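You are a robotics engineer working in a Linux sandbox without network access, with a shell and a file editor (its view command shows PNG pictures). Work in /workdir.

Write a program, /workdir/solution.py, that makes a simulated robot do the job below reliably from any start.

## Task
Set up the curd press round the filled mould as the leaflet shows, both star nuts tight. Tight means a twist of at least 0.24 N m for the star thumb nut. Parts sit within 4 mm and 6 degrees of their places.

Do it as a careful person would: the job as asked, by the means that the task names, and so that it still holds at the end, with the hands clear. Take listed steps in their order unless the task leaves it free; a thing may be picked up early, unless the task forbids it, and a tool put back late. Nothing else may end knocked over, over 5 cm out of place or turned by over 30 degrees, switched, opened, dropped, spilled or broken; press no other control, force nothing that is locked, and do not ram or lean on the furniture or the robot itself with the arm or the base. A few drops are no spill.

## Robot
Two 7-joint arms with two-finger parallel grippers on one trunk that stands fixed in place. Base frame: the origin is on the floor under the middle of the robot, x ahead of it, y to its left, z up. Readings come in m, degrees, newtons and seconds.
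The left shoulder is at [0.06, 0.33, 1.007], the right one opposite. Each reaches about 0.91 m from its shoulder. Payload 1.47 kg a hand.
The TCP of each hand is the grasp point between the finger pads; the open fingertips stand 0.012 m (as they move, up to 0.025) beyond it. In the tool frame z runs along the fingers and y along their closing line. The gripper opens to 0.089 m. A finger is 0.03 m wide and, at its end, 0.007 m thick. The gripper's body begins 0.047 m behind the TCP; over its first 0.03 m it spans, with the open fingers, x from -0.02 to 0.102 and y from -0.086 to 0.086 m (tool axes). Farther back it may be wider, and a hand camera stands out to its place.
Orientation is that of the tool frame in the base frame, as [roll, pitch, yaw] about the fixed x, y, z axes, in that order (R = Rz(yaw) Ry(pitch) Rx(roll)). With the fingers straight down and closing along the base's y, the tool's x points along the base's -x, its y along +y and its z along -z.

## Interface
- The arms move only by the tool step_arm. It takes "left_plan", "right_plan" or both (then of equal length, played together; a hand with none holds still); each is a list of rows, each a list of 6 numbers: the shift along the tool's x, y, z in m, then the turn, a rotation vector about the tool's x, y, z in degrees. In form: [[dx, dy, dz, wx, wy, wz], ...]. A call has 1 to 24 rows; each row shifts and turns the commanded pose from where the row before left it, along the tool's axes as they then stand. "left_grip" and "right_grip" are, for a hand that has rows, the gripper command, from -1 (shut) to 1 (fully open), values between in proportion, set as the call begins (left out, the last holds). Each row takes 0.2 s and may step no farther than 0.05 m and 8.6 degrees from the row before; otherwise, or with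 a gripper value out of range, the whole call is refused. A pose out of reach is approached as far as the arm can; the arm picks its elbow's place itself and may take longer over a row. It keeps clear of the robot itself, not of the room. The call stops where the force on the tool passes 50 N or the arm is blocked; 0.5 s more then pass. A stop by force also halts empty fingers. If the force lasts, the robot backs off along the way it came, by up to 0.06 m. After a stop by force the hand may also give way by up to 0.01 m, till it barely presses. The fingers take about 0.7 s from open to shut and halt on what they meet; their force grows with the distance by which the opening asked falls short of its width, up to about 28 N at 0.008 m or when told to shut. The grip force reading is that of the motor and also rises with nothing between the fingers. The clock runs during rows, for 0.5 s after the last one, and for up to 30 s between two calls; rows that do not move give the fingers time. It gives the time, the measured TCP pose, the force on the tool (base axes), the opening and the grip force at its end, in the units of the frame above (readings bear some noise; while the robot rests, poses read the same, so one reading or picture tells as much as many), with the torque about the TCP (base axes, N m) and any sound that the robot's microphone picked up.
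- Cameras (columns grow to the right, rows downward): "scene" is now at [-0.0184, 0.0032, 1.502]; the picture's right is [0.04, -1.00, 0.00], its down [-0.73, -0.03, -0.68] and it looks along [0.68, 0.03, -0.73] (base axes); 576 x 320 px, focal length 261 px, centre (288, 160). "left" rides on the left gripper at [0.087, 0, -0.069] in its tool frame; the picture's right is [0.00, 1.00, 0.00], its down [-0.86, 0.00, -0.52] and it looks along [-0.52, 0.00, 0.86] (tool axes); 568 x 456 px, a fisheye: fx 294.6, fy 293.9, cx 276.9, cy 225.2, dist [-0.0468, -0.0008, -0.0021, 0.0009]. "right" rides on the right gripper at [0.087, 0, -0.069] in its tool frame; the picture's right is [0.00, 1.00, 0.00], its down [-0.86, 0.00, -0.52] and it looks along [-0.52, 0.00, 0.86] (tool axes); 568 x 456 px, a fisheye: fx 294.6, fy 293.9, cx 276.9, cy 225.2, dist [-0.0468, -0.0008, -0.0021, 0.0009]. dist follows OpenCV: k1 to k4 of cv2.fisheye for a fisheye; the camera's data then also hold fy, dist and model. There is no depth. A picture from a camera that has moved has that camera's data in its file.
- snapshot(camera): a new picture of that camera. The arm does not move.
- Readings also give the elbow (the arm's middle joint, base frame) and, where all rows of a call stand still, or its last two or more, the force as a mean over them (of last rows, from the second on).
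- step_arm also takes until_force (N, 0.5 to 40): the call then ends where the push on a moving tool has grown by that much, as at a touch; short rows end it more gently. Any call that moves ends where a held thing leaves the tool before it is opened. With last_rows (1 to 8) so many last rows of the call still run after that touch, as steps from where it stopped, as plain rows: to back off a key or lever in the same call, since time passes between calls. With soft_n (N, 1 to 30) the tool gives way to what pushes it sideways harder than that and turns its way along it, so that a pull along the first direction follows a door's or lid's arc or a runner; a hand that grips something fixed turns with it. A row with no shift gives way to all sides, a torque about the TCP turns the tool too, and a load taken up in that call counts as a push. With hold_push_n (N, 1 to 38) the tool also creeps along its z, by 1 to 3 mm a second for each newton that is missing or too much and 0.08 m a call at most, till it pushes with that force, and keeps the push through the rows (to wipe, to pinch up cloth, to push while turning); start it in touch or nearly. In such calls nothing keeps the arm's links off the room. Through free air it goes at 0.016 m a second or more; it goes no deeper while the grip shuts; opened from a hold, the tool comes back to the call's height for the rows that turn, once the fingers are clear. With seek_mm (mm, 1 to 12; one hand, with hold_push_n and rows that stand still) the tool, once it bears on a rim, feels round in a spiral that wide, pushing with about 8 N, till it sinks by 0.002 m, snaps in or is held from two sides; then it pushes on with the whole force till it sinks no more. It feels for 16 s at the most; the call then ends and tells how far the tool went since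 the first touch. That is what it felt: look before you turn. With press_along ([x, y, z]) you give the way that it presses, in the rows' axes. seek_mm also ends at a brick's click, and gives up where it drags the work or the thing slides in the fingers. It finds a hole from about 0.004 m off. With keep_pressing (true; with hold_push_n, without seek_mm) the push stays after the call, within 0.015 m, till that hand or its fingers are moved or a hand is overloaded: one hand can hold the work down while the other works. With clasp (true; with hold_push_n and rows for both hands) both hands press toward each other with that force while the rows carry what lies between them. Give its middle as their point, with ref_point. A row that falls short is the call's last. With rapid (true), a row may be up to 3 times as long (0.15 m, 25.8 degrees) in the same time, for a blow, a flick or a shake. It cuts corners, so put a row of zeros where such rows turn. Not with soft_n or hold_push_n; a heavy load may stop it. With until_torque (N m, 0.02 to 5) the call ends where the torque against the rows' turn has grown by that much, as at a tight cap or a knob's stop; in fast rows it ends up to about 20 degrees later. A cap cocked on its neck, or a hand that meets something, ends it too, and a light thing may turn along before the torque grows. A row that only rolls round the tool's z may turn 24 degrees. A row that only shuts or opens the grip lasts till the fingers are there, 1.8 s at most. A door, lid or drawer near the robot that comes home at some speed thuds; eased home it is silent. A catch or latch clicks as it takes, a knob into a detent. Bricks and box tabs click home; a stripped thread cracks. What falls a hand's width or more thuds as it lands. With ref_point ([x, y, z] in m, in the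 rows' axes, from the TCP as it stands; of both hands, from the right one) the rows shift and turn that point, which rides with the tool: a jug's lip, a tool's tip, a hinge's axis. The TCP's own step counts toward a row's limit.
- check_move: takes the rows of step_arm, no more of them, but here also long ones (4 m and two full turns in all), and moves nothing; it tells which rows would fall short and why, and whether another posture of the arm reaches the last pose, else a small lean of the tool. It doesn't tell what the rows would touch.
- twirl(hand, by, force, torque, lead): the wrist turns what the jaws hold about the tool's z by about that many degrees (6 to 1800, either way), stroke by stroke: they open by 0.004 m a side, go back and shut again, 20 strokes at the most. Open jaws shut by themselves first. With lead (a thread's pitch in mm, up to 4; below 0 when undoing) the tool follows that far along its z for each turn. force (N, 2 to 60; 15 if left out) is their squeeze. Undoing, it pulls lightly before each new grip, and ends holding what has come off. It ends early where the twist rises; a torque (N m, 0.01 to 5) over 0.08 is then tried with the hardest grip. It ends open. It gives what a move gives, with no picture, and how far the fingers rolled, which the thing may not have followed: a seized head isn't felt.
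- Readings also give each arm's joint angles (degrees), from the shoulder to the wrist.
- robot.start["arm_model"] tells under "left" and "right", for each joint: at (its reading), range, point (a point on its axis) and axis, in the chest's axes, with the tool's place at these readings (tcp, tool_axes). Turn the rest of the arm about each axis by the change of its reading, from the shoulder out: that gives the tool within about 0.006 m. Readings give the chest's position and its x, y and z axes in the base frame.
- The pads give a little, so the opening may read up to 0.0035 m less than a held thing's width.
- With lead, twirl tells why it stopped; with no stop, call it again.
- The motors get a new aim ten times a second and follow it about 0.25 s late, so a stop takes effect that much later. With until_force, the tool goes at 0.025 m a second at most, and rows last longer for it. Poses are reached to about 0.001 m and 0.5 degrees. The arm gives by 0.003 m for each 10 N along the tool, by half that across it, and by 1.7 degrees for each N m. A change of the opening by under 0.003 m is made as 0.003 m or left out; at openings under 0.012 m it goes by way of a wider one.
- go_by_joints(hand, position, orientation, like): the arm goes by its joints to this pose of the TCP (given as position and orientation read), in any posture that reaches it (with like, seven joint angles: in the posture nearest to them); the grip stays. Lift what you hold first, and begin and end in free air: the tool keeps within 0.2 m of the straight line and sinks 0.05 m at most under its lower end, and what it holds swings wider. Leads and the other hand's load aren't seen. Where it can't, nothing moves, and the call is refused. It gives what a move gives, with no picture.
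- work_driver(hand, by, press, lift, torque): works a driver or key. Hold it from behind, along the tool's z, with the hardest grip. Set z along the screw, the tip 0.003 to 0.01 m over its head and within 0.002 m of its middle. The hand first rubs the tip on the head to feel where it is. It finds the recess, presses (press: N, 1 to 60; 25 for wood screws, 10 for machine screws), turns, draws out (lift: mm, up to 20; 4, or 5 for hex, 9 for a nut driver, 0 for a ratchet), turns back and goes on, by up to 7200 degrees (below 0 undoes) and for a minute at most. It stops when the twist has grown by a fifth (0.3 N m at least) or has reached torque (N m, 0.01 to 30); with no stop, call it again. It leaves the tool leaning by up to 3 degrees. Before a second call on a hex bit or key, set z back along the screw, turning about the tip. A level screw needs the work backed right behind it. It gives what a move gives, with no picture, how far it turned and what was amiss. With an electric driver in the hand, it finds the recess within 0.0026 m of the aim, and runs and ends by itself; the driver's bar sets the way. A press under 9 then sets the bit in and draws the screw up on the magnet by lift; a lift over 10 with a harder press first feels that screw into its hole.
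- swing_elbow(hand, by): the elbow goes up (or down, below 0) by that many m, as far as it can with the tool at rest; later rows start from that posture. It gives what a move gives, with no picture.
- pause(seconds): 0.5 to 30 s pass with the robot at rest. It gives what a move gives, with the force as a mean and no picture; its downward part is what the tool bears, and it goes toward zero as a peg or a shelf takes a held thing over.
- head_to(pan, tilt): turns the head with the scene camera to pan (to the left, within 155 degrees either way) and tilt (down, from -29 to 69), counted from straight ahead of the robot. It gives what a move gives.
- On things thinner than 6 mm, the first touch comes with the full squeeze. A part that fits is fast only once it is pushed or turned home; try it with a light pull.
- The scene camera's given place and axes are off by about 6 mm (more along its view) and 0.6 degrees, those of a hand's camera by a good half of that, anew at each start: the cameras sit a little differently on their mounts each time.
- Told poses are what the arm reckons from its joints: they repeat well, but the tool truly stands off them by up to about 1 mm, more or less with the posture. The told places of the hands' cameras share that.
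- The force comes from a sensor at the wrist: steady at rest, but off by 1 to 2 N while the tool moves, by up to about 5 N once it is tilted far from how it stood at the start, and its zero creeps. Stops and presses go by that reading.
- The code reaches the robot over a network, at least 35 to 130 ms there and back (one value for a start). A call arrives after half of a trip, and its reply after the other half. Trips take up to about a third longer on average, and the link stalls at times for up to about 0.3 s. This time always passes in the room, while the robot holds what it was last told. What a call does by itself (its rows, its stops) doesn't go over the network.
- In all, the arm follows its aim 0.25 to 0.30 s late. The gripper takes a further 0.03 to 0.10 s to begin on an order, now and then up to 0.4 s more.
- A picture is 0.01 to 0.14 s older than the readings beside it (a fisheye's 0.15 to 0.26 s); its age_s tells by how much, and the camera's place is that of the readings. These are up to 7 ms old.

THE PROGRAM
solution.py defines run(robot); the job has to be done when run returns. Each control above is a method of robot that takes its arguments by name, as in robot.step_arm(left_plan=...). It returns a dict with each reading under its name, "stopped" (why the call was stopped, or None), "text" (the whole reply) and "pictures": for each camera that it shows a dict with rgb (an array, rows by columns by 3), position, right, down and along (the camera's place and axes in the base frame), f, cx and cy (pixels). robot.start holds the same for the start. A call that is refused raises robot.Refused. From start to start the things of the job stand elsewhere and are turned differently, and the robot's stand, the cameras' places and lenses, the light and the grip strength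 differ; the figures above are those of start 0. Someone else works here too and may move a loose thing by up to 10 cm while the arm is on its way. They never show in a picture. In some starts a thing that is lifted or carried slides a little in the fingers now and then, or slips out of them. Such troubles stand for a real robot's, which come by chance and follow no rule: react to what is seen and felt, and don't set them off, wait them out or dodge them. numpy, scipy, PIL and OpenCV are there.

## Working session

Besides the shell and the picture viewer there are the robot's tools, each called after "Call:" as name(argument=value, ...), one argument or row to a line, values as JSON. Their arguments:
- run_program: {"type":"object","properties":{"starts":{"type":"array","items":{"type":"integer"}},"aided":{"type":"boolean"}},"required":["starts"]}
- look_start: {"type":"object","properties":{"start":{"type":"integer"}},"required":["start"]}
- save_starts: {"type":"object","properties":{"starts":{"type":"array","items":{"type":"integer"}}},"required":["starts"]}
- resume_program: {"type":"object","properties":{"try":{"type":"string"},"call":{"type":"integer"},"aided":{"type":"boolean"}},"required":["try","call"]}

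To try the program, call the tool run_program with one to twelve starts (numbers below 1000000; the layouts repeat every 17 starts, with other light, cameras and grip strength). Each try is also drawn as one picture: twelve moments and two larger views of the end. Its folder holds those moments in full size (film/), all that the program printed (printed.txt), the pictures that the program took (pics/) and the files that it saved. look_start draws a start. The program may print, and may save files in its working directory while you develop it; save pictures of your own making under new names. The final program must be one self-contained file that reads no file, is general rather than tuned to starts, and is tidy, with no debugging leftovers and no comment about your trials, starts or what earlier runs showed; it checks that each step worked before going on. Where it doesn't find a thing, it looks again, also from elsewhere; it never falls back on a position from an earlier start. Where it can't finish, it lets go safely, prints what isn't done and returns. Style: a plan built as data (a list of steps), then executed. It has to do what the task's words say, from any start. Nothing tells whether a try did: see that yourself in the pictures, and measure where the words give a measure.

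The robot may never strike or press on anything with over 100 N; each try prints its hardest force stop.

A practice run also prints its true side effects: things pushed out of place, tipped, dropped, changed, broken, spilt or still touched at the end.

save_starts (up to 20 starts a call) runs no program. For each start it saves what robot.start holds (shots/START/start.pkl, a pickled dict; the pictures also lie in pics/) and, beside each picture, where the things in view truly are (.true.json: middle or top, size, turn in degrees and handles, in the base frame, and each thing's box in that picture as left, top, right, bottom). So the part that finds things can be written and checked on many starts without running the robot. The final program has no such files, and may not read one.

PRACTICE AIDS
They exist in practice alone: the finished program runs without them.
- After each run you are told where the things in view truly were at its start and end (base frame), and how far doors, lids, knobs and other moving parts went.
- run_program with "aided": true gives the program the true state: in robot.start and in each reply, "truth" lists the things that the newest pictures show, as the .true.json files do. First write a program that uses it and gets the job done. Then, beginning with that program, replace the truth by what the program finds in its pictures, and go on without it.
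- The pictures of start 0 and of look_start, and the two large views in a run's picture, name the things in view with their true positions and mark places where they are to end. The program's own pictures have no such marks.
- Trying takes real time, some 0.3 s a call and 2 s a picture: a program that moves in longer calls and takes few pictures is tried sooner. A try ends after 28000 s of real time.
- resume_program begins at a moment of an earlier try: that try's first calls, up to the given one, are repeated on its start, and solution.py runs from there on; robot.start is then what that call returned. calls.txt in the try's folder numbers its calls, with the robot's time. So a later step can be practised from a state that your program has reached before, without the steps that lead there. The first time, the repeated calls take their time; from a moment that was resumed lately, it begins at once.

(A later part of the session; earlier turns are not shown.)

View /workdir/v/a.png

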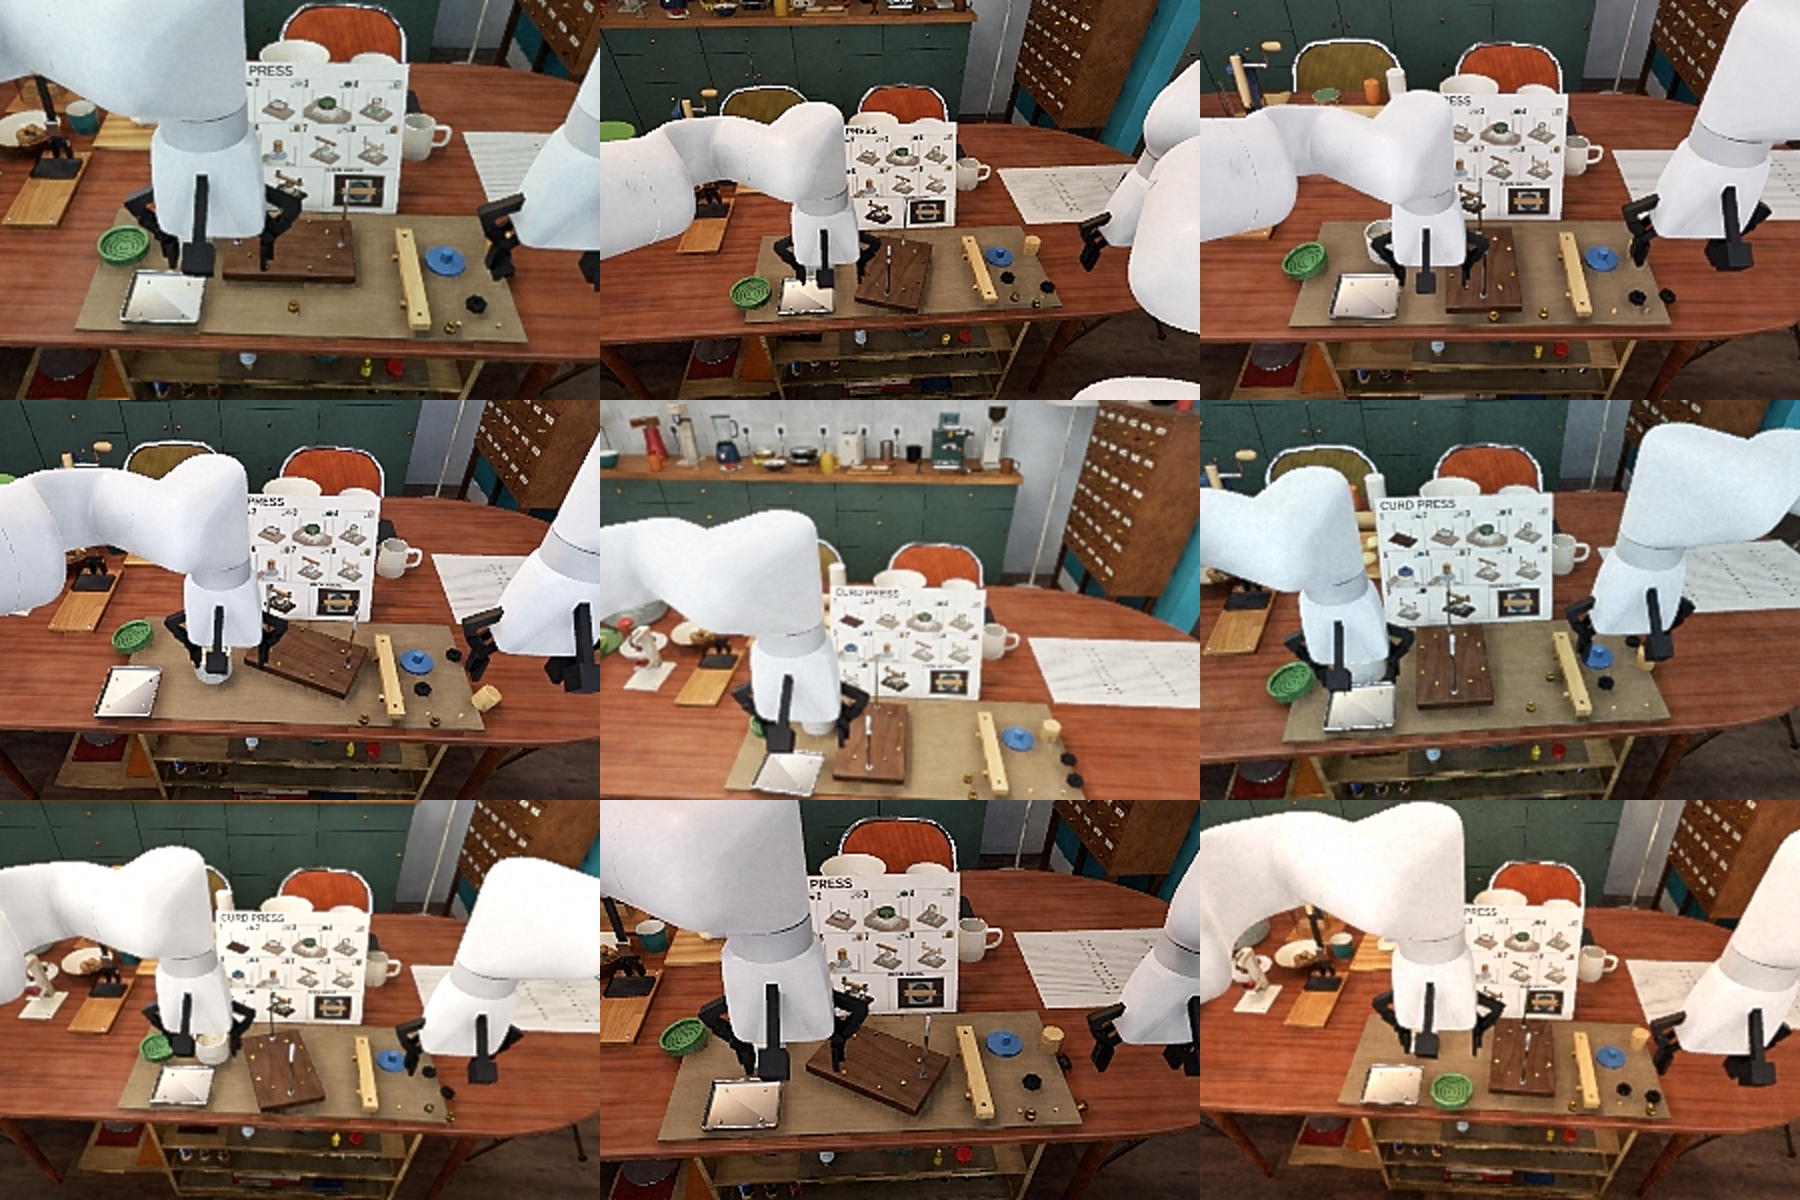

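View /workdir/v/b.png

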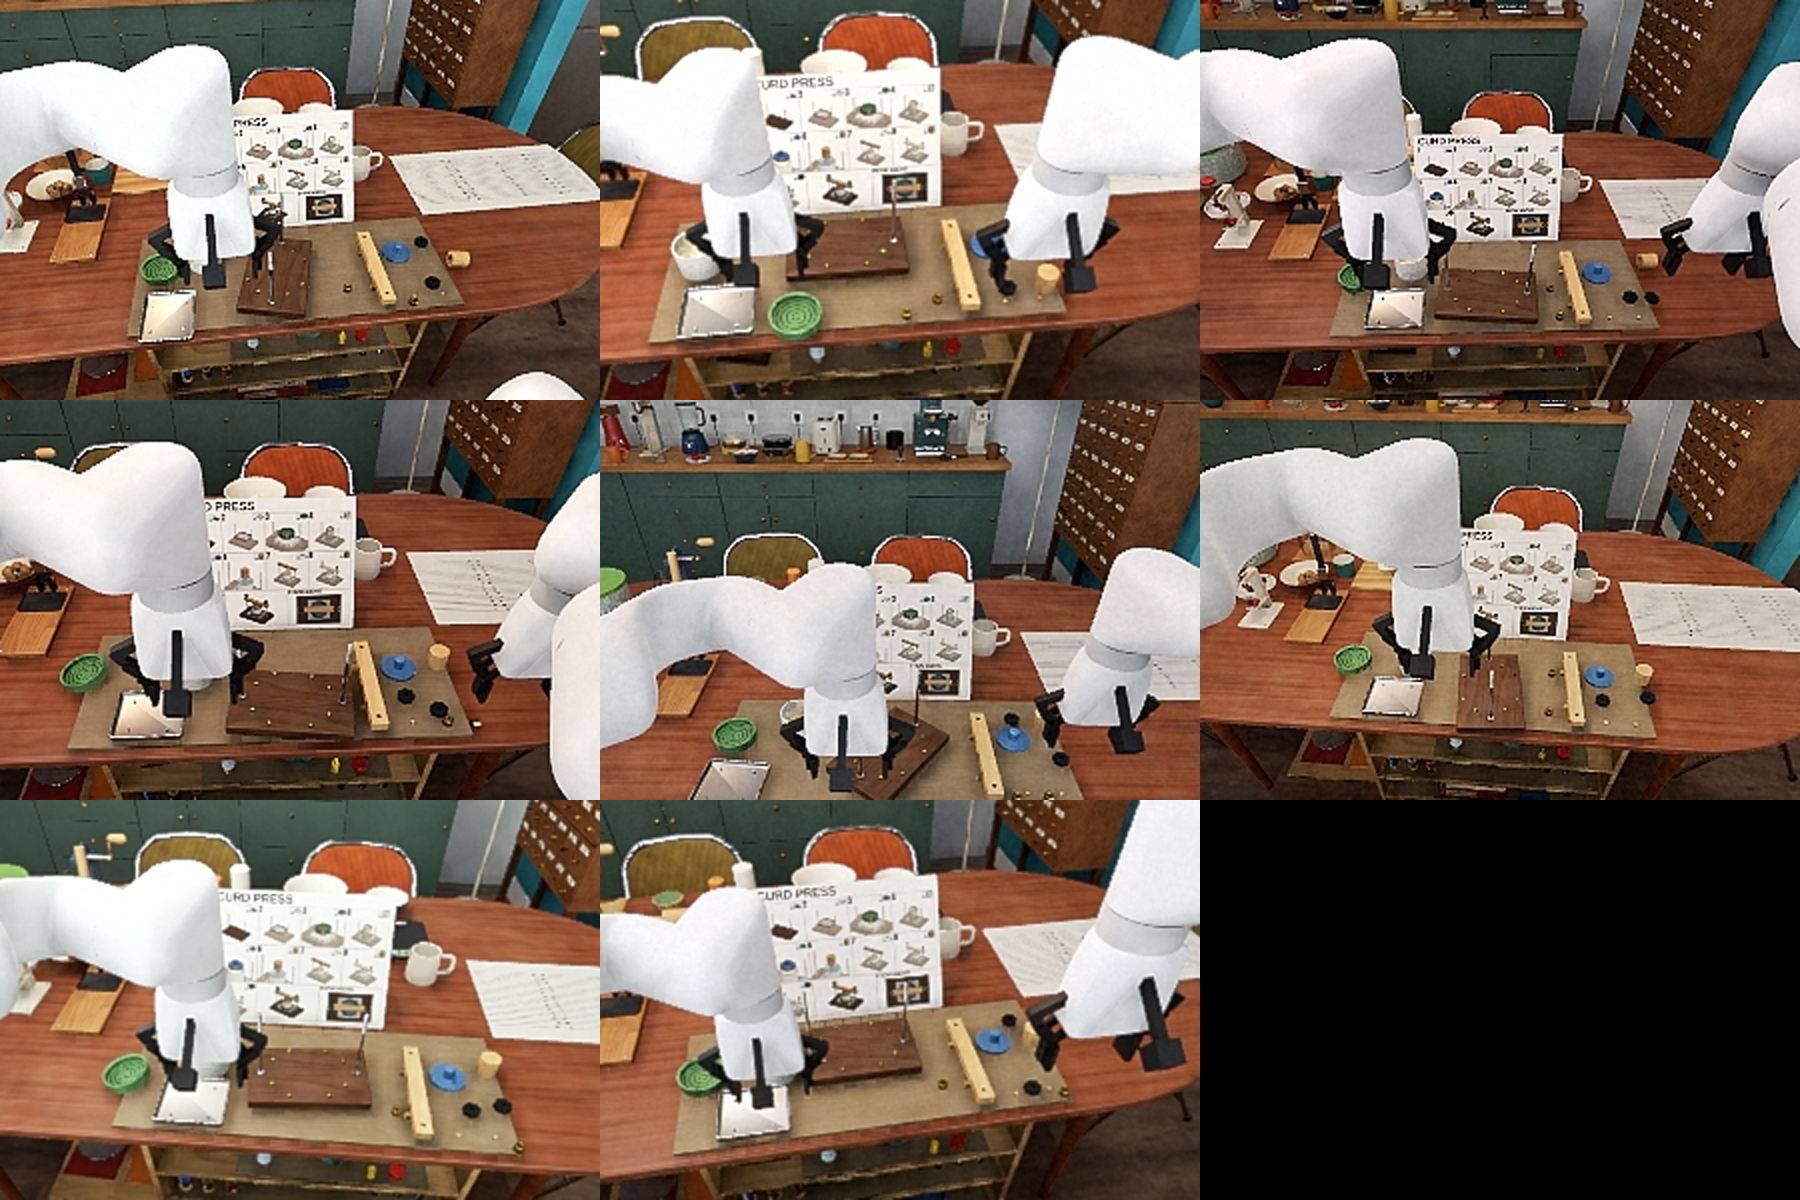

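```bash
cd /workdir; cat > lib0.py <<'E'
import numpy as np, pickle
from scipy.spatial.transform import Rotation as Rot
DOWN=np.diag([-1.,1,-1])
def Rz(a): return Rot.from_euler('z',a,degrees=True).as_matrix()
def Ry(a): return Rot.from_euler('y',a,degrees=True).as_matrix()
def Rx(a): return Rot.from_euler('x',a,degrees=True).as_matrix()
CAMP=np.array([0.087,0,-0.069]); CAMA=np.array([-0.5165,0,0.8563])
class B:
    def __init__(s,robot): s.r=robot; s.last=robot.start; s.n=0; s.shots=[]
    def pose(s,h): return np.array(s.last[h+'_position']),Rot.from_euler('xyz',s.last[h+'_orientation'],degrees=True).as_matrix()
    def rows(s,h,p,R,step=0.04,turn=7):
        p0,R0=s.pose(h); rv=Rot.from_matrix(R0.T@R).as_rotvec()
        n=max(1,int(np.ceil(max(np.linalg.norm(p-p0)/step,np.degrees(np.linalg.norm(rv))/turn))))
        out=[];Rc=R0
        for i in range(n):
            out.append([*map(float,Rc.T@(p-p0)/n),*map(float,np.degrees(rv/n))]); Rc=Rc@Rot.from_rotvec(rv/n).as_matrix()
        return out
    def go(s,h,p,R,grip=None,step=0.04,turn=7,**kw):
        rows=s.rows(h,np.array(p,float),R,step,turn)
        while rows:
            a={h+'_plan':rows[:24]}; rows=rows[24:]
            if grip is not None: a[h+'_grip']=grip
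            s.last=s.r.step_arm(**a,**kw)
            if s.last['stopped']: print('STOP',s.last['stopped']); break
        q,Q=s.pose(h)
        print('go',h,np.round(p,4),'err mm',np.round((q-p)*1e3,1),'deg',np.round(np.degrees(Rot.from_matrix(Q@R.T).as_rotvec()),1),'F',s.last[h+'_force'],'J',s.last[h+'_joint angles'],'t',s.last['time'], list(s.last.get('pictures',{})))
    def snap(s,c,tag=''):
        s.r.pause(seconds=0.5)
        r=s.r.snapshot(camera=c); s.last={**s.last,**r}
        s.shots.append((tag,c,r['pictures'][c],{k:v for k,v in r.items() if k!='pictures'}))
        pickle.dump(s.shots,open('shots.pkl','wb'))
        return r['pictures'][c]
    def look(s,h,target,dist,yaw,pitch,tag=''):
        R=Rz(yaw)@Ry(-pitch)@DOWN
        p=np.array(target)-R@CAMA*dist-R@CAMP
        s.go(h,p,R); return s.snap(h,tag)
E
cat lib0.py > solution.py; cat >> solution.py <<'E'
def run(robot):
    b=B(robot)
    print(robot.start['truth'])
    print([m for m in dir(robot) if not m.startswith('_')])
    b.go('right',[0.4,-0.5,1.1],DOWN)
    b.go('left',[0.4,0.45,1.1],DOWN)
    print(b.last['text'])
    b.snap('scene','scene')
    print(b.last['text'])
    b.go('left',[0.45,0.1,1.1],DOWN)
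    b.look('left',[0.92,0.0,0.90],0.32,0,25,'leaf')
    b.look('left',[0.92,0.0,0.97],0.22,0,30,'leaf')
    b.look('left',[0.91,0.0,0.90],0.22,0,15,'leaf')
    b.go('left',[0.6,0.1,1.1],DOWN)
    b.look('left',[0.733,0.0,0.78],0.32,0,0,'base')
    b.go('left',[0.6,0.2,1.1],DOWN)
    b.look('left',[0.605,0.225,0.77],0.2,0,0,'tray')
    b.look('left',[0.75,0.198,0.8],0.2,0,0,'mould')
    b.look('left',[0.736,0.331,0.775],0.18,0,0,'stand')
    b.go('left',[0.4,0.45,1.1],DOWN)
    b.look('right',[0.665,-0.228,0.78],0.25,0,0,'bar')
    b.look('right',[0.72,-0.305,0.78],0.17,0,0,'follower')
    b.look('right',[0.74,-0.41,0.78],0.17,0,0,'block')
    b.look('right',[0.58,-0.31,0.77],0.16,0,0,'nut')
E
```

```text
(no output)
```

Call:
run_program(
  starts=[0],
  aided=true,
)

```text
start 0: the program ran to its end; ended at 48 s after 41 calls; force stops 0; side effects: none; picture: runs/003_start0/film.png
truly, at the start (base frame, m): press base middle [0.733, 0.0, 0.854], turned -90.0 degrees; whey tray middle [0.605, 0.225, 0.769], turned -90.0 degrees; draining stand middle [0.736, 0.331, 0.772], turned 121.0 degrees; cheese mould middle [0.75, 0.198, 0.793], turned -90.0 degrees; follower disc middle [0.72, -0.305, 0.778], turned -90.0 degrees; pressure block middle [0.758, -0.411, 0.782], turned -167.0 degrees; cross bar middle [0.665, -0.228, 0.782], turned 0.0 degrees; brass collar middle [0.593, -0.01, 0.768], turned 34.0 degrees; brass collar middle [0.554, -0.284, 0.768], turned -16.0 degrees; star thumb nut middle [0.606, -0.338, 0.77], turned 175.0 degrees; star thumb nut middle [0.696, -0.413, 0.77], turned -20.0 degrees
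truly, at the end (base frame, m): press base middle [0.733, 0.0, 0.854], turned -90.0 degrees; whey tray middle [0.605, 0.225, 0.769], turned -90.0 degrees; draining stand middle [0.736, 0.331, 0.772], turned 121.0 degrees; cheese mould middle [0.75, 0.198, 0.793], turned -90.0 degrees; follower disc middle [0.72, -0.305, 0.778], turned -90.0 degrees; pressure block middle [0.758, -0.411, 0.782], turned -167.0 degrees; cross bar middle [0.665, -0.228, 0.782], turned 0.0 degrees; brass collar middle [0.593, -0.01, 0.768], turned 34.0 degrees; brass collar middle [0.554, -0.284, 0.768], turned -16.0 degrees; star thumb nut middle [0.606, -0.338, 0.77], turned 175.0 degrees; star thumb nut middle [0.696, -0.413, 0.77], turned -20.0 degrees; dairy board middle [0.7, -0.02, 0.761], turned -90.0 degrees
truly, parts that move: nutcracker lever turns from -95 (shut) to 0 (open) degrees: -95 at the start, -95 to -95 on the way, -95 at the end
 joints allow a turn about the tool's z of: [50.0, -360.0]
chest position: [-0.0002, -0.0002, 1.0072]
chest axes: [[1.0, 0.0, 0.0], [0.0, 1.0, 0.0001], [0.0, -0.0001, 1.0]]
head pan, tilt: [2.1, 47.0]
taken
go left [0.45 0.1  1.1 ] err mm [ 2.1  0.3 -0.2] deg [0.3 0.  0.3] F [0.0, 0.3, 0.1] J [65.8, -5.1, -33.3, 99.7, -3.0, 84.7, -146.9] t 7.9 []
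go left [0.7624 0.     1.0527] err mm [-13.4   3.3   0.9] deg [-0.2  0.8 -0.2] F [0.0, -0.2, -0.1] J [34.0, 60.1, -28.7, 20.7, 15.6, 79.1, -156.2] t 10.5 []
go left [0.8372 0.     1.0601] err mm [-87.1   5.4  -6.7] deg [-0.2  5.7 -0.1] F [0.2, 0.1, 0.2] J [34.0, 59.8, -28.7, 21.4, 15.5, 78.8, -156.3] t 12.4 []
go left [0.8534 0.     1.0084] err mm [-102.6    5.2   43.8] deg [-0.2 -9.3 -0.1] F [0.2, -0.1, 0.1] J [34.1, 59.6, -28.6, 21.8, 15.4, 78.4, -156.4] t 14.4 []
go left [0.6 0.1 1.1] err mm [-0.4  0.1  0.9] deg [-0.1  0.1 -0.2] F [0.2, 0.0, 0.1] J [36.2, 26.7, -20.7, 60.6, 9.3, 94.2, -161.9] t 17.3 []
go left [0.6547 0.     0.985 ] err mm [1.  0.5 0.5] deg [ 0.  -0.3  0.3] F [0.2, 0.0, 0.0] J [34.3, 52.7, -15.5, 36.3, 12.2, 91.7, -154.4] t 19.7 []
go left [0.6 0.2 1.1] err mm [ 0.9 -0.6 -1.1] deg [ 0.   0.4 -0.3] F [0.1, 0.0, 0.1] J [31.0, 19.0, -23.0, 72.3, 7.3, 90.6, -171.2] t 23.5 []
go left [0.5887 0.225  0.8723] err mm [0.6 1.  0.4] deg [ 0.1 -0.2  0.2] F [0.0, -0.1, 0.2] J [31.9, 20.2, -22.8, 108.7, 9.5, 52.7, -175.2] t 26.0 []
go left [0.7337 0.198  0.9023] err mm [ 0.  -0.9  0.8] deg [-0.2  0.1  0.2] F [0.1, 0.3, 0.5] J [18.3, 51.4, -14.9, 52.3, 12.1, 77.6, -173.6] t 28.6 []
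go left [0.73   0.331  0.8601] err mm [ 0.7  0.3 -0.5] deg [ 0.1  0.2 -0.1] F [0.0, -0.1, 0.0] J [-8.1, 47.6, 13.2, 65.9, -10.6, 67.8, -175.1] t 31.9 []
go left [0.4  0.45 1.1 ] err mm [-1.   1.1 -2.7] deg [ 0.1  0.1 -0.2] F [0.1, 0.2, -0.1] J [-121.8, 46.2, 130.8, 115.1, -33.5, 97.8, -165.8] t 36.0 []
go right [ 0.6229 -0.228   0.9251] err mm [0.5 1.4 0.8] deg [0.  0.  0.1] F [0.0, 0.3, 0.0] J [136.9, -47.4, -104.8, 92.6, -46.7, 77.4, -141.4] t 38.9 []
go right [ 0.7192 -0.305   0.8566] err mm [-0.3  0.2  1. ] deg [ 0.4 -0.1  0.1] F [-0.4, -0.3, 0.7] J [147.4, -62.3, -115.5, 68.5, -54.1, 79.1, -154.0] t 41.5 []
go right [ 0.7392 -0.41    0.8566] err mm [-0.2  0.5  1. ] deg [-0.2 -0.2  0.1] F [-0.1, -0.3, 0.2] J [145.0, -66.2, -116.6, 57.1, -55.8, 82.7, -165.8] t 43.8 []
go right [ 0.5844 -0.31    0.838 ] err mm [ 0.1 -1.1 -0.3] deg [-0.2  0.  -0.2] F [0.0, -0.6, -0.2] J [120.9, -49.0, -106.2, 110.3, -53.4, 65.0, -143.1] t 46.6 []
```

```bash
cd /workdir; ls runs/003_start0 runs/003_start0/*/; head -c 5000 runs/003_start0/printed.txt | cut -c1-1500; cat runs/003_start0/calls.txt | head -20 | cut -c1-200
```

```text
runs/003_start0:
calls.txt
film
film.png
pics
printed.txt
shots.pkl
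solution.py

runs/003_start0/film/:
00_0s.png
01_5s.png
02_6s.png
03_12s.png
04_17s.png
05_23s.png
06_23s.png
07_29s.png
08_36s.png
09_41s.png
10_47s.png
11_48s.png

runs/003_start0/pics/:
000_left.json
000_left.png
000_right.json
000_right.png
000_scene.json
000_scene.png
005_scene.json
005_scene.png
010_left.json
010_left.png
013_left.json
013_left.png
016_left.json
016_left.png
021_left.json
021_left.png
026_left.json
026_left.png
030_left.json
030_left.png
033_left.json
033_left.png
038_right.json
038_right.png
042_right.json
042_right.png
045_right.json
045_right.png
049_right.json
049_right.png
[{'name': 'press base', 'centre': [0.733, 0.0, 0.854], 'size': [0.25, 0.16, 0.186], 'yaw': -90.0, 'tilt': 0, 'foot_top_z': [0.761, 0.947]}, {'name': 'whey tray', 'centre': [0.605, 0.225, 0.769], 'size': [0.14, 0.12, 0.016], 'yaw': -90.0, 'tilt': 0, 'foot_top_z': [0.761, 0.777]}, {'name': 'draining stand', 'centre': [0.736, 0.331, 0.772], 'size': [0.099, 0.099, 0.022], 'yaw': 121.0, 'tilt': 0, 'foot_top_z': [0.761, 0.783]}, {'name': 'cheese mould', 'centre': [0.75, 0.198, 0.793], 'size': [0.085, 0.085, 0.065], 'yaw': -90.0, 'tilt': 0, 'foot_top_z': [0.761, 0.826]}, {'name': 'follower disc', 'centre': [0.72, -0.305, 0.778], 'size': [0.076, 0.076, 0.034], 'yaw': -90.0, 'tilt': 0, 'foot_top_z': [0.761, 0.795]}, {'name': 'pressure block', 'centre': [0.758, -0.411, 0.782], 'size': [0.042, 0.042, 0.042], 'yaw': -167.0, 'tilt': 0, 'foot_top_z': [0.761, 0.803]}, {'name': 'cross bar', 'centre': [0.665, -0.228, 0.782], 'size': [0.24, 0.032, 0.018], 'yaw': 0.0, 'tilt': 0, 'foot_top_z': [0.773, 0.791]}, {'name': 'brass collar', 'centre': [0.593, -0.01, 0.768], 'size': [0.018, 0.018, 0.014], 'yaw': 34.0, 'tilt': 0, 'foot_top_z': [0.761, 0.775]}, {'name': 'brass collar', 'centre': [0.554,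 -0.284, 0.768], 'size': [0.018, 0.018, 0.014], 'yaw': -16.0, 'tilt': 0, 'foot_top_z': [0.761, 0.775]}, {'name': 'star thumb nut', 'centre': [0.606, -0.338, 0.77], 'size': [0.036, 0.036, 0.018], 'yaw': 175.0, 'tilt': 0, 'foot_top_z': [0.761, 0.779]}, {'name': 'star thumb nut', 'centre': [0.696, -0.413, 0.77
['Refused', 'start']
go right [ 0.4 -0.5  1.1] err mm [ 0.2 -0.5 -0.7] deg [ 0.1  0.1 -0. ] F [-0.1, 0.2, 0.1] J [65.6, -54.3, -53.4, 110.0, -42.2, 104.9, -165.7] t 1.8 []
go left [0.4  0.45 1.1 ] err mm [-0.4 -0.7 -0.6] deg [-0.2 -0.1 -0.2] F [-0.1, -0.6, 0.1] J [43.1, -35.9, -43.7, 116.0, -23.7, 91.4, -175.5] t 4.4 []
time: 4.4
left_position: [0.3996, 0.4493, 1.0994]
left_orientation: [-179.8, 0.1, 179.8]
left_force: [-0.1, -0.6, 0.1]
left_wrist_torque: [0.06, -0.02, 0.0]
left_opening: 0.089
left_grasp_force: 0.1
left_joint angles: [43.1, -35.9, -43.7, 116.0, -23.7, 91.4, -175.5]
left_elbow: [-0.0181, 0.4529, 1.267]
right_position: [0.4003, -0.5001, 1.099]
right_orientation: [-180.0, -0.1, 179.9]
right_force: [-0.3, -0.6, -0.2]
right_wrist_torque: [0.09, -0.04, 0.01]
right_opening: 0.089
right_grasp_force: 0.1
right_joint angles: [65.5, -54.2, -53.3, 110.1, -42.3, 104.8, -165.5]
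right_elbow: [0.007, -0.547, 1.2041]
left joints allow a turn about the tool's z of: [50.0, -360.0]
chest position: [-0.0002, -0.0002, 1.0072]
chest axes: [[1.0, 0.0, 0.0], [0.0, 1.0, 0.0001], [0.0, -0.0001, 1.0]]
head pan, tilt: [2.1, 47.0]
taken
go left [0.45 0.1  1.1 ] err mm [ 2.1  0.3 -0.2] deg [0.3 0.  0.3] F [0.0, 0.3, 0.1] J [65.8, -5.1, -33.3, 99.7, -3.0, 84.7, -146.9] t 7.9 []
go left [0.7624 0.     1.0527] err mm [-13.4   3.3   0.9] deg [-0.2  0.8 -0.2] F [0.0, -0.2, -0.1] J [34.0, 60.1, -28.7, 20.7, 15.6, 79.1, -156.2] t 10.5 []
go left [0.8372 0.     1.0601] err mm [-87.1   5.4  -6.7] deg [-0.2  5.7 -0.1] F [0.2, 0.1, 0.2] J [34.0, 59.8, -28.7, 21.4, 15.5, 78.8, -156.3] t 12.4 []
go left [0.8534 0.     1.0084] err mm [-102.6    5.2   43.8] deg [-0.2 -9.3 -0.1] F [0.2, -0.1, 0.1] J [34.1, 59.6, -28.6, 21.8, 15.4, 78.4, -156.4] t 14.4 []
go left [0.6 0.1 1.1] err mm [-0.4  0.1  0.9] deg [-0.1  0.1 -0.2] F [0.2, 0.0, 0.1] J [36.2, 26.7, -20.7, 60.6, 9.3, 94.2, -161.9] t 17.3 []
go left [0.6547 0.     0.985 ] err mm [1.  0.5 0.5] deg [ 0.  -0.3  0.3] F [0.2, 0.0, 0.0] J [34.3, 52.7, -15.5, 36.3, 12.2, 91.7, -154.4] t 19.7 []
go left [0.6 0.2 1.1] err mm [ 0.9 -0.6 -1.1] deg [ 0.   0.4 -0.3] F [0.1, 0.0, 0.1] J [31.0, 19.0, -23.0, 72.3, 7.3, 90.6, -171.2] t 23.5 []
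go left [0.5887 0.225  0.8723] err mm [0.6 1.  0.4] deg [ 0.1 -0.2  0.2] F [0.0, -0.1, 0.2] J [31.9, 20.2, -22.8, 108.7, 9.5, 52.7, -175.2] t 26.0 []
go left [0.7337 0.198  0.9023] err mm [ 0.  -0.9  0.8] deg [-0.2  0.1  0.2] F [0.1, 0.3, 0.5] J [18.3, 51.4, -14.9, 52.3, 12.1, 77.6, -173.6] t 28.6 []
go left [0.73   0.331  0.8601] err mm [ 0.7  0.3 -0.5] deg [ 0.1  0.2 -0.1] F [0.0, -0.1, 0.0] J [-8.1, 47.6, 13.2, 65.9, -10.6, 67.8, -175.1] t 31.9 []
go left [0.4  0.45 1.1 ] err mm [-1.   1.1 -2.7] deg [ 0.1  0.1 -0.2] F [0.1, 0.2, -0.1] J [-121.8, 46.2, 130.8, 115.1, -33.5, 97.8, -165.8] t 36.0 []
go right [ 0.6229 -0.228   0.9251] err mm [0.5 1.4 0.8] deg [0.  0.  0.1] F [0.0, 0.3, 0.0] J [136.9, -47.4, -104.8, 92.6, -46.7, 77.4, -141.4] t 38.9 []
go right [ 0.7192 -0.305   0.8566] err mm [-0.3  0.2  1. ] deg [ 0.4 -0.1  0.1] F [-0.4, -0.3, 0.7] J [147.4, -62.3, -115.5, 68.5, -54.1, 79.1, -154.0] t 41.5 []
go right [ 0.7392 -0.41    0.8566] err mm [-0.2  0.5  1. ] deg [-0.2 -0.2  0.1] F [-0.1, -0.3, 0.2] J [145.0, -66.2, -116.6, 57.1, -55.8, 82.7, -165.8] t 43.8 []
go right [ 0.5844 -0.31    0.838 ] err mm [ 0.1 -1.1 -0.3] deg [-0.2  0.  -0.2] F [0.0, -0.6, -0.2] J [120.9, -49.0, -106.2, 110.3, -53.4,
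1 1.8 s step_arm
2 4.4 s step_arm
3 5.5 s pause
4 5.5 s snapshot
5 7.9 s step_arm
6 10.5 s step_arm
7 11.5 s pause
8 11.6 s snapshot
9 12.4 s step_arm
10 13.5 s pause
11 13.5 s snapshot
12 14.4 s step_arm
13 15.4 s pause
14 15.5 s snapshot
15 17.3 s step_arm
16 19.7 s step_arm
17 20.8 s pause
18 20.9 s snapshot
19 23.5 s step_arm
20 26.0 s step_arm
```

View /workdir/runs/003_start0/film.png

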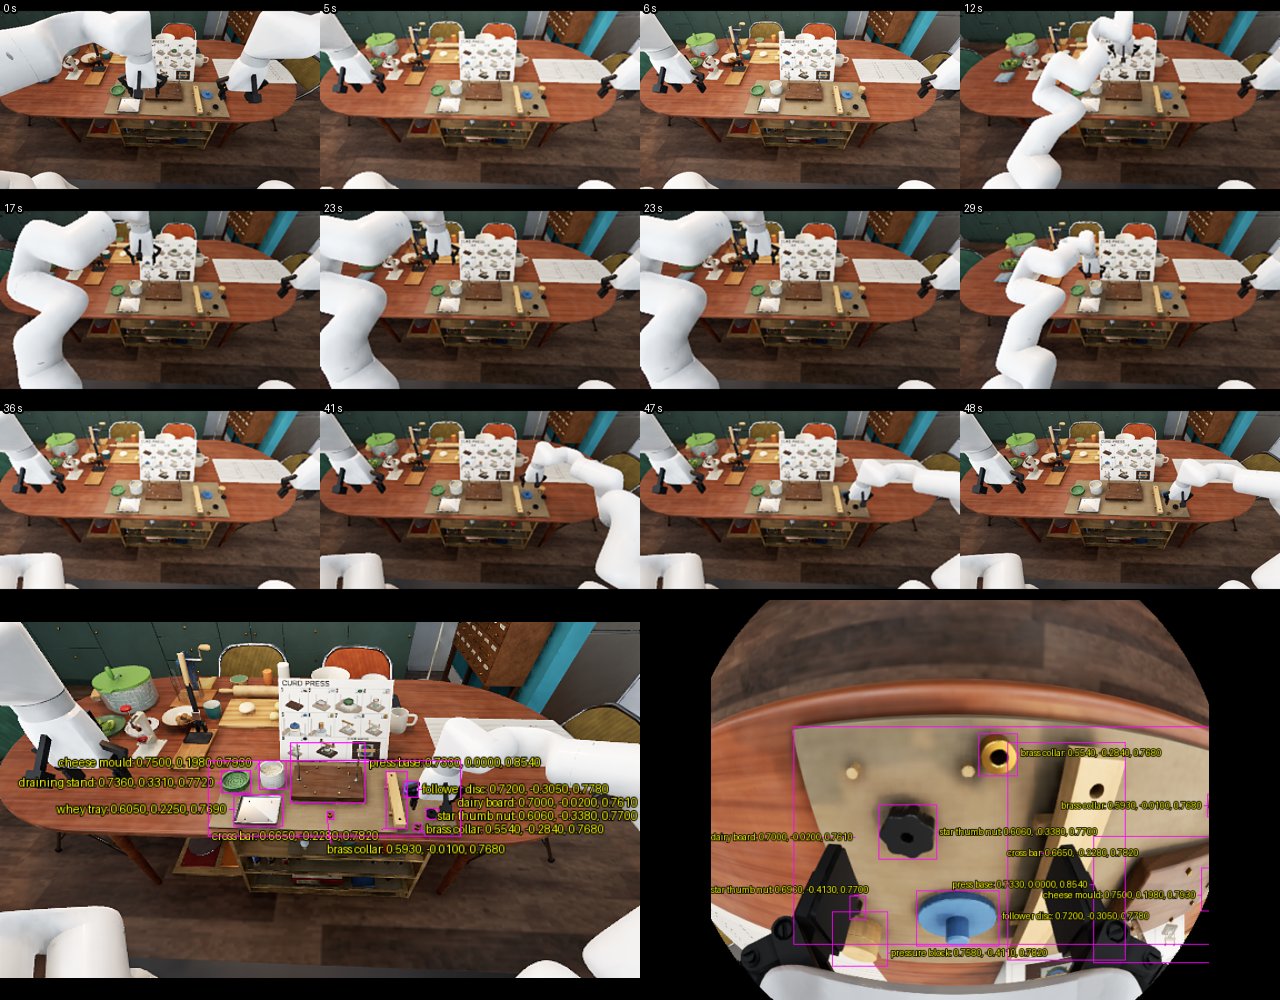

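```bash
cd /workdir; python3 -c "
import cv2,numpy as np
def L(n): return cv2.imread('runs/003_start0/pics/'+n+'.png')[::-1,::-1]
a=[L(n) for n in ['010_left','016_left']]
cv2.imwrite('v/a.png',cv2.resize(np.hstack(a),None,fx=1.7,fy=1.7,interpolation=cv2.INTER_CUBIC))
a=[L(n) for n in ['021_left','026_left','030_left','033_left','038_right','042_right']]
cv2.imwrite('v/b.png',np.vstack([np.hstack(a[:3]),np.hstack(a[3:])]))
"
```

```text
(no output)
```

View /workdir/v/a.png

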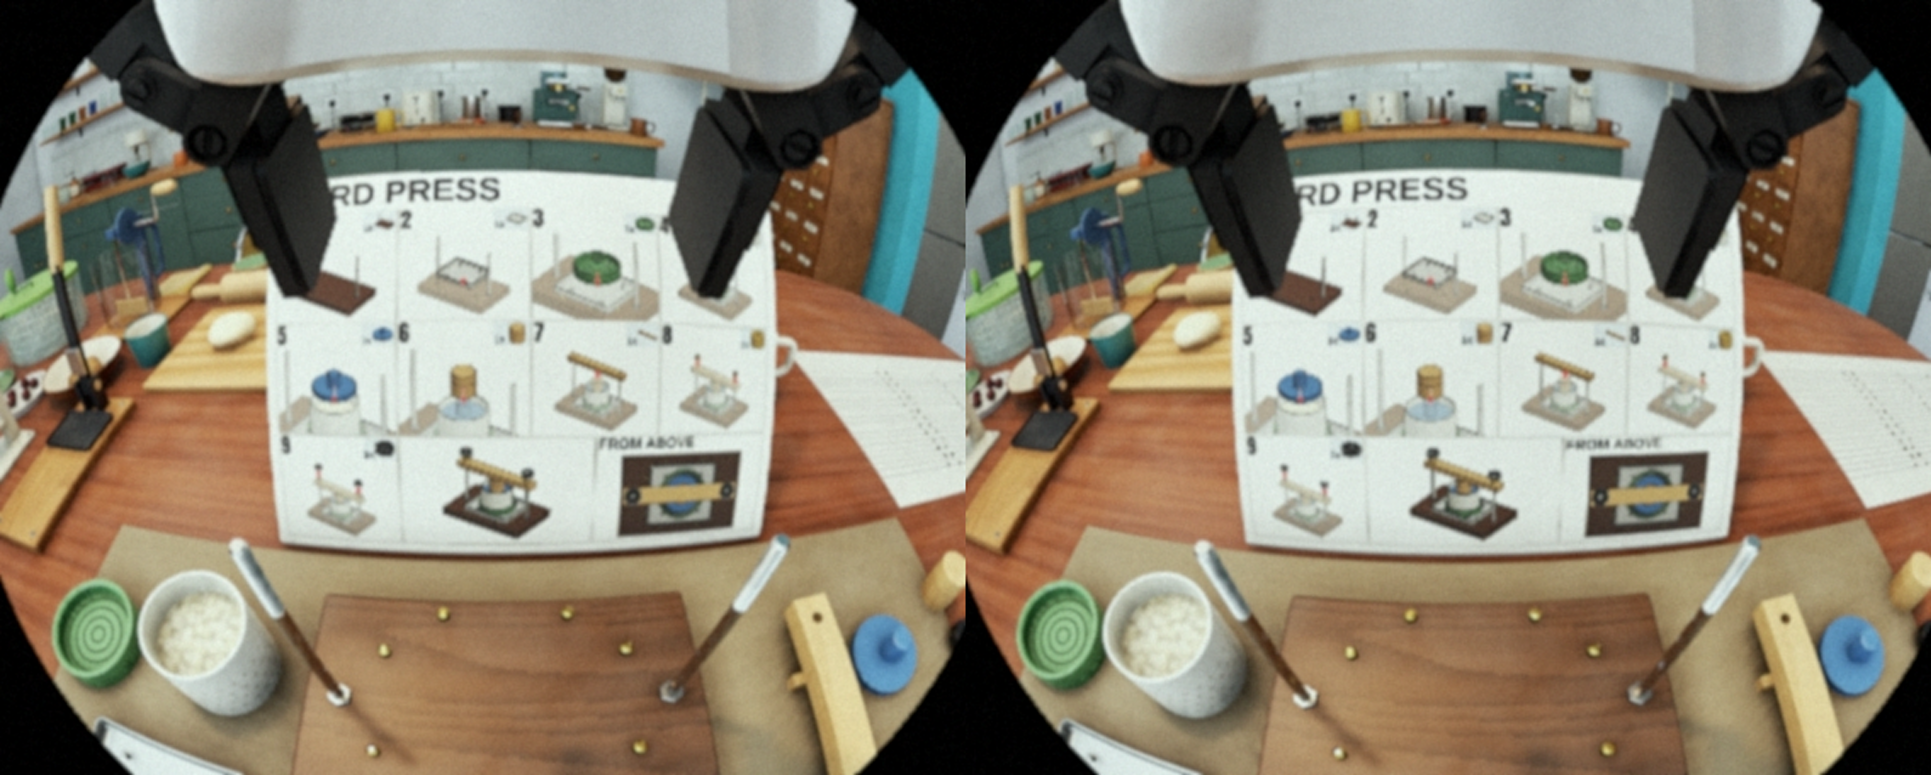

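View /workdir/v/b.png

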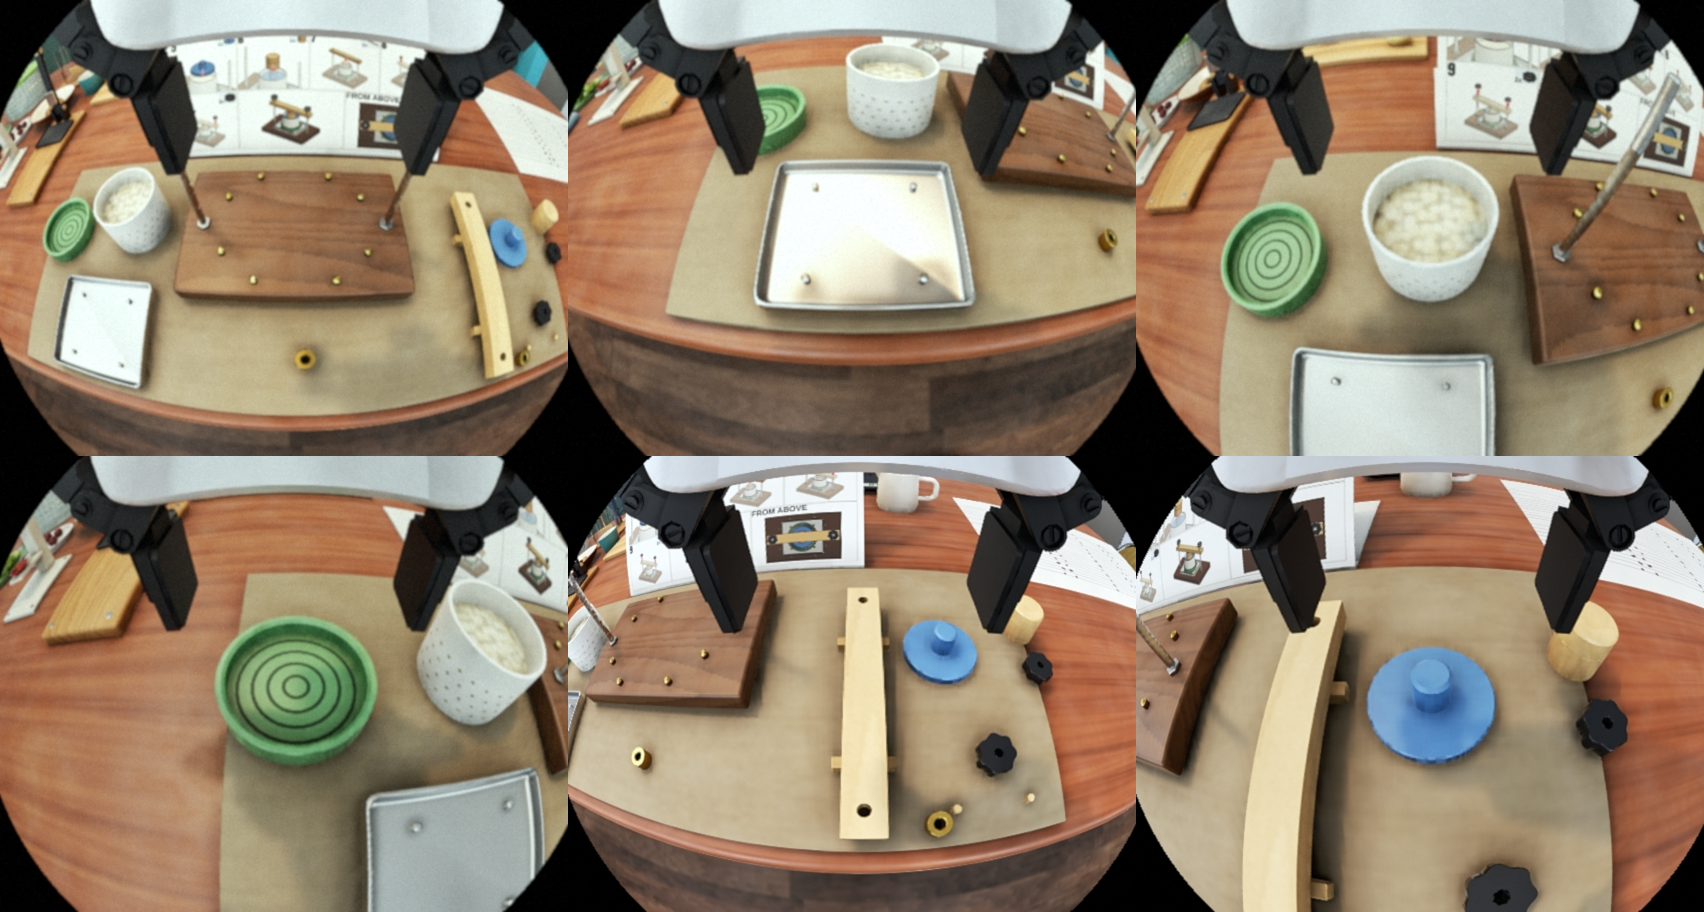

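```bash
cd /workdir; cat > kin.py <<'E'
import numpy as np,pickle
from scipy.spatial.transform import Rotation as Rot
from lib0 import *
def fk(m,q,pts=False):
    R=np.eye(3);t=np.zeros(3);P=[];A=[]
    for a0,p,ax,a in zip(m['at'],m['point'],m['axis'],q):
        p=np.array(p);ax=np.array(ax);P.append(R@p+t);A.append(R@ax)
        Q=Rot.from_rotvec(ax/np.linalg.norm(ax)*np.radians(a-a0)).as_matrix()
        t=R@(p-Q@p)+t;R=R@Q
    o=(R@np.array(m['tcp'])+t+[0,0,1.007],R@np.array(m['tool_axes']).T)
    return (*o,np.array(P)+[0,0,1.007],np.array(A)) if pts else o
if __name__=='__main__':
    np.set_printoptions(precision=4,suppress=True)
    for s in range(17):
        st=pickle.load(open(f'shots/{s}/start.pkl','rb'))
        print(s,st['left_joint angles'],st['right_joint angles'],[ (st['pictures'][c]['f'],st['pictures'][c]['cx'],st['pictures'][c]['cy']) for c in('scene','left','right')],st['pictures']['left']['dist'])
    for h in('left','right'):
        m=st['arm_model'][h]
        p,R,P,A=fk(m,np.zeros(7),True);print(h,p,'\n',R,'\n',np.hstack([P,A]))
        print([ (e,round(np.linalg.norm(fk(m,[0,0,0,e,0,0,0],True)[2][4]-P[0]),4)) for e in (0,10,19,25,30,35,40,50)])
        pic=st['pictures'][h];R=Rot.from_euler('xyz',st[h+'_orientation'],degrees=True).as_matrix()
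        print(R.T@(pic['position']-st[h+'_position']),R.T@pic['along'],R.T@pic['right'])
E
python3 kin.py
```

```text
0 [39.9, -12.3, -1.4, 107.6, -0.3, 84.6, -141.5] [74.3, -43.7, -39.7, 119.9, -26.3, 95.8, -139.4] [(260.8, 288.0, 160.0), (294.6, 276.9, 225.2), (294.6, 276.9, 225.2)] [-0.0468 -0.0008 -0.0021  0.0009]
1 [29.1, 3.0, 6.8, 102.9, -0.4, 74.1, -144.0] [-71.1, -34.1, 41.3, 118.5, 21.7, 88.6, 144.3] [(195.5, 288.0, 160.0), (294.6, 276.9, 225.2), (294.6, 276.9, 225.2)] [-0.0468 -0.0008 -0.0021  0.0009]
2 [29.6, 1.1, 4.2, 111.9, -0.1, 67.0, -146.2] [75.6, -41.9, -40.2, 118.1, -25.6, 95.6, -139.7] [(224.5, 288.0, 160.0), (294.6, 276.9, 225.2), (294.6, 276.9, 225.2)] [-0.0468 -0.0008 -0.0021  0.0009]
3 [28.7, -3.0, 2.8, 110.2, 0.2, 72.7, -148.5] [74.6, -46.9, -38.7, 120.0, -27.5, 98.5, -138.5] [(215.3, 288.0, 160.0), (294.6, 276.9, 225.2), (294.6, 276.9, 225.2)] [-0.0468 -0.0008 -0.0021  0.0009]
4 [60.3, -20.6, -21.0, 111.6, -7.2, 87.8, -139.1] [-12.5, -18.6, -32.6, 115.2, -9.9, 80.8, 137.9] [(206.5, 288.0, 160.0), (294.6, 276.9, 225.2), (294.6, 276.9, 225.2)] [-0.0468 -0.0008 -0.0021  0.0009]
5 [51.8, -7.9, -21.8, 115.3, -3.1, 72.0, -148.9] [92.1, -45.1, -54.8, 117.5, -35.4, 92.0, -134.4] [(228.7, 288.0, 160.0), (294.6, 276.9, 225.2), (294.6, 276.9, 225.2)] [-0.0468 -0.0008 -0.0021  0.0009]
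6 [40.6, -11.9, -13.4, 113.0, -2.8, 78.7, -151.9] [77.6, -35.7, -44.2, 121.0, -24.0, 86.6, -139.1] [(194.1, 288.0, 160.0), (294.6, 276.9, 225.2), (294.6, 276.9, 225.2)] [-0.0468 -0.0008 -0.0021  0.0009]
7 [33.5, -12.0, 4.2, 106.7, 0.7, 85.3, -142.4] [-57.8, -30.0, 41.8, 124.6, 19.9, 79.3, 156.2] [(247.0, 288.0, 160.0), (294.6, 276.9, 225.2), (294.6, 276.9, 225.2)] [-0.0468 -0.0008 -0.0021  0.0009]
8 [37.7, -12.9, -0.1, 105.9, 0.0, 87.0, -142.4] [74.4, -46.8, -38.9, 120.5, -27.5, 98.0, -138.8] [(194.5, 288.0, 160.0), (294.6, 276.9, 225.2), (294.6, 276.9, 225.2)] [-0.0468 -0.0008 -0.0021  0.0009]
9 [37.1, -6.1, 4.7, 102.8, 0.5, 83.2, -138.3] [-70.5, -15.4, 8.2, 121.1, 2.3, 74.0, 116.8] [(200.4, 288.0, 160.0), (294.6, 276.9, 225.2), (294.6, 276.9, 225.2)] [-0.0468 -0.0008 -0.0021  0.0009]
10 [27.2, -5.8, 2.1, 113.9, 0.3, 71.9, -150.7] [75.1, -40.8, -44.3, 128.1, -27.3, 84.4, -138.3] [(247.2, 288.0, 160.0), (294.6, 276.9, 225.2), (294.6, 276.9, 225.2)] [-0.0468 -0.0008 -0.0021  0.0009]
11 [50.0, -15.6, -11.3, 107.9, -3.3, 87.2, -140.8] [-60.2, -32.4, 39.5, 119.1, 20.0, 87.1, 153.6] [(190.9, 288.0, 160.0), (294.6, 276.9, 225.2), (294.6, 276.9, 225.2)] [-0.0468 -0.0008 -0.0021  0.0009]
12 [37.8, -13.9, -0.3, 113.5, -0.1, 80.4, -142.5] [-60.9, -39.3, 44.0, 129.0, 26.3, 82.2, 152.1] [(236.6, 288.0, 160.0), (294.6, 276.9, 225.2), (294.6, 276.9, 225.2)] [-0.0468 -0.0008 -0.0021  0.0009]
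13 [32.7, -8.7, 7.6, 112.1, 1.2, 76.5, -140.1] [65.4, -26.1, -50.5, 119.7, -20.2, 78.4, -157.8] [(220.7, 288.0, 160.0), (294.6, 276.9, 225.2), (294.6, 276.9, 225.2)] [-0.0468 -0.0008 -0.0021  0.0009]
14 [38.6, -15.2, -2.1, 108.2, -0.5, 87.0, -143.3] [-18.1, -16.1, -25.1, 107.6, -6.8, 87.1, 138.0] [(192.4, 288.0, 160.0), (294.6, 276.9, 225.2), (294.6, 276.9, 225.2)] [-0.0468 -0.0008 -0.0021  0.0009]
15 [40.2, -10.5, -12.7, 118.5, -2.5, 71.8, -151.7] [-26.0, -16.7, -22.4, 116.8, -6.4, 78.7, 133.7] [(237.1, 288.0, 160.0), (294.6, 276.9, 225.2), (294.6, 276.9, 225.2)] [-0.0468 -0.0008 -0.0021  0.0009]
16 [28.5, 1.9, 5.9, 111.1, -0.2, 67.0, -145.5] [66.6, -53.3, -33.8, 123.4, -27.3, 103.0, -141.9] [(237.5, 288.0, 160.0), (294.6, 276.9, 225.2), (294.6, 276.9, 225.2)] [-0.0468 -0.0008 -0.0021  0.0009]
left [-0.0411  0.33    1.8893] 
 [[-1.      0.     -0.0001]
 [-0.     -1.      0.    ]
 [-0.0001  0.      1.    ]] 
 [[ 0.06    0.33    1.007   0.      0.     -1.    ]
 [ 0.06    0.33    1.007   0.0001  0.9999  0.    ]
 [ 0.06    0.33    1.3     0.      0.     -1.    ]
 [ 0.1125  0.33    1.3     0.      1.      0.    ]
 [ 0.035   0.33    1.6425  0.0001  0.0001 -1.    ]
 [ 0.035   0.33    1.6425  0.      0.9999  0.    ]
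 [-0.041   0.33    1.7395  0.0001 -0.     -1.    ]]
[(0, np.float64(0.636)), (10, np.float64(0.6447)), (19, np.float64(0.6484)), (25, np.float64(0.6487)), (30, np.float64(0.6476)), (35, np.float64(0.6452)), (40, np.float64(0.6416)), (50, np.float64(0.6309))]
[ 0.0872 -0.0001 -0.0693] [-0.5173  0.0006  0.8557] [-0.0008  1.     -0.0012]
right [-0.041  -0.3298  1.8892] 
 [[-1.     -0.      0.0001]
 [ 0.     -1.     -0.    ]
 [ 0.0001 -0.      1.    ]] 
 [[ 0.06   -0.33    1.007   0.      0.      1.    ]
 [ 0.06   -0.33    1.007   0.0001  1.      0.    ]
 [ 0.06   -0.33    1.3     0.      0.      1.    ]
 [ 0.1125 -0.33    1.2999  0.      1.     -0.    ]
 [ 0.035  -0.33    1.6424  0.      0.      1.    ]
 [ 0.035  -0.33    1.6424  0.0001  1.     -0.0001]
 [-0.041  -0.3299  1.7394  0.0001 -0.      1.    ]]
[(0, np.float64(0.6359)), (10, np.float64(0.6447)), (19, np.float64(0.6484)), (25, np.float64(0.6487)), (30, np.float64(0.6475)), (35, np.float64(0.6452)), (40, np.float64(0.6416)), (50, np.float64(0.6308))]
[ 0.0871  0.0017 -0.0693] [-0.5186  0.      0.8551] [-0.0001  1.     -0.0001]
```

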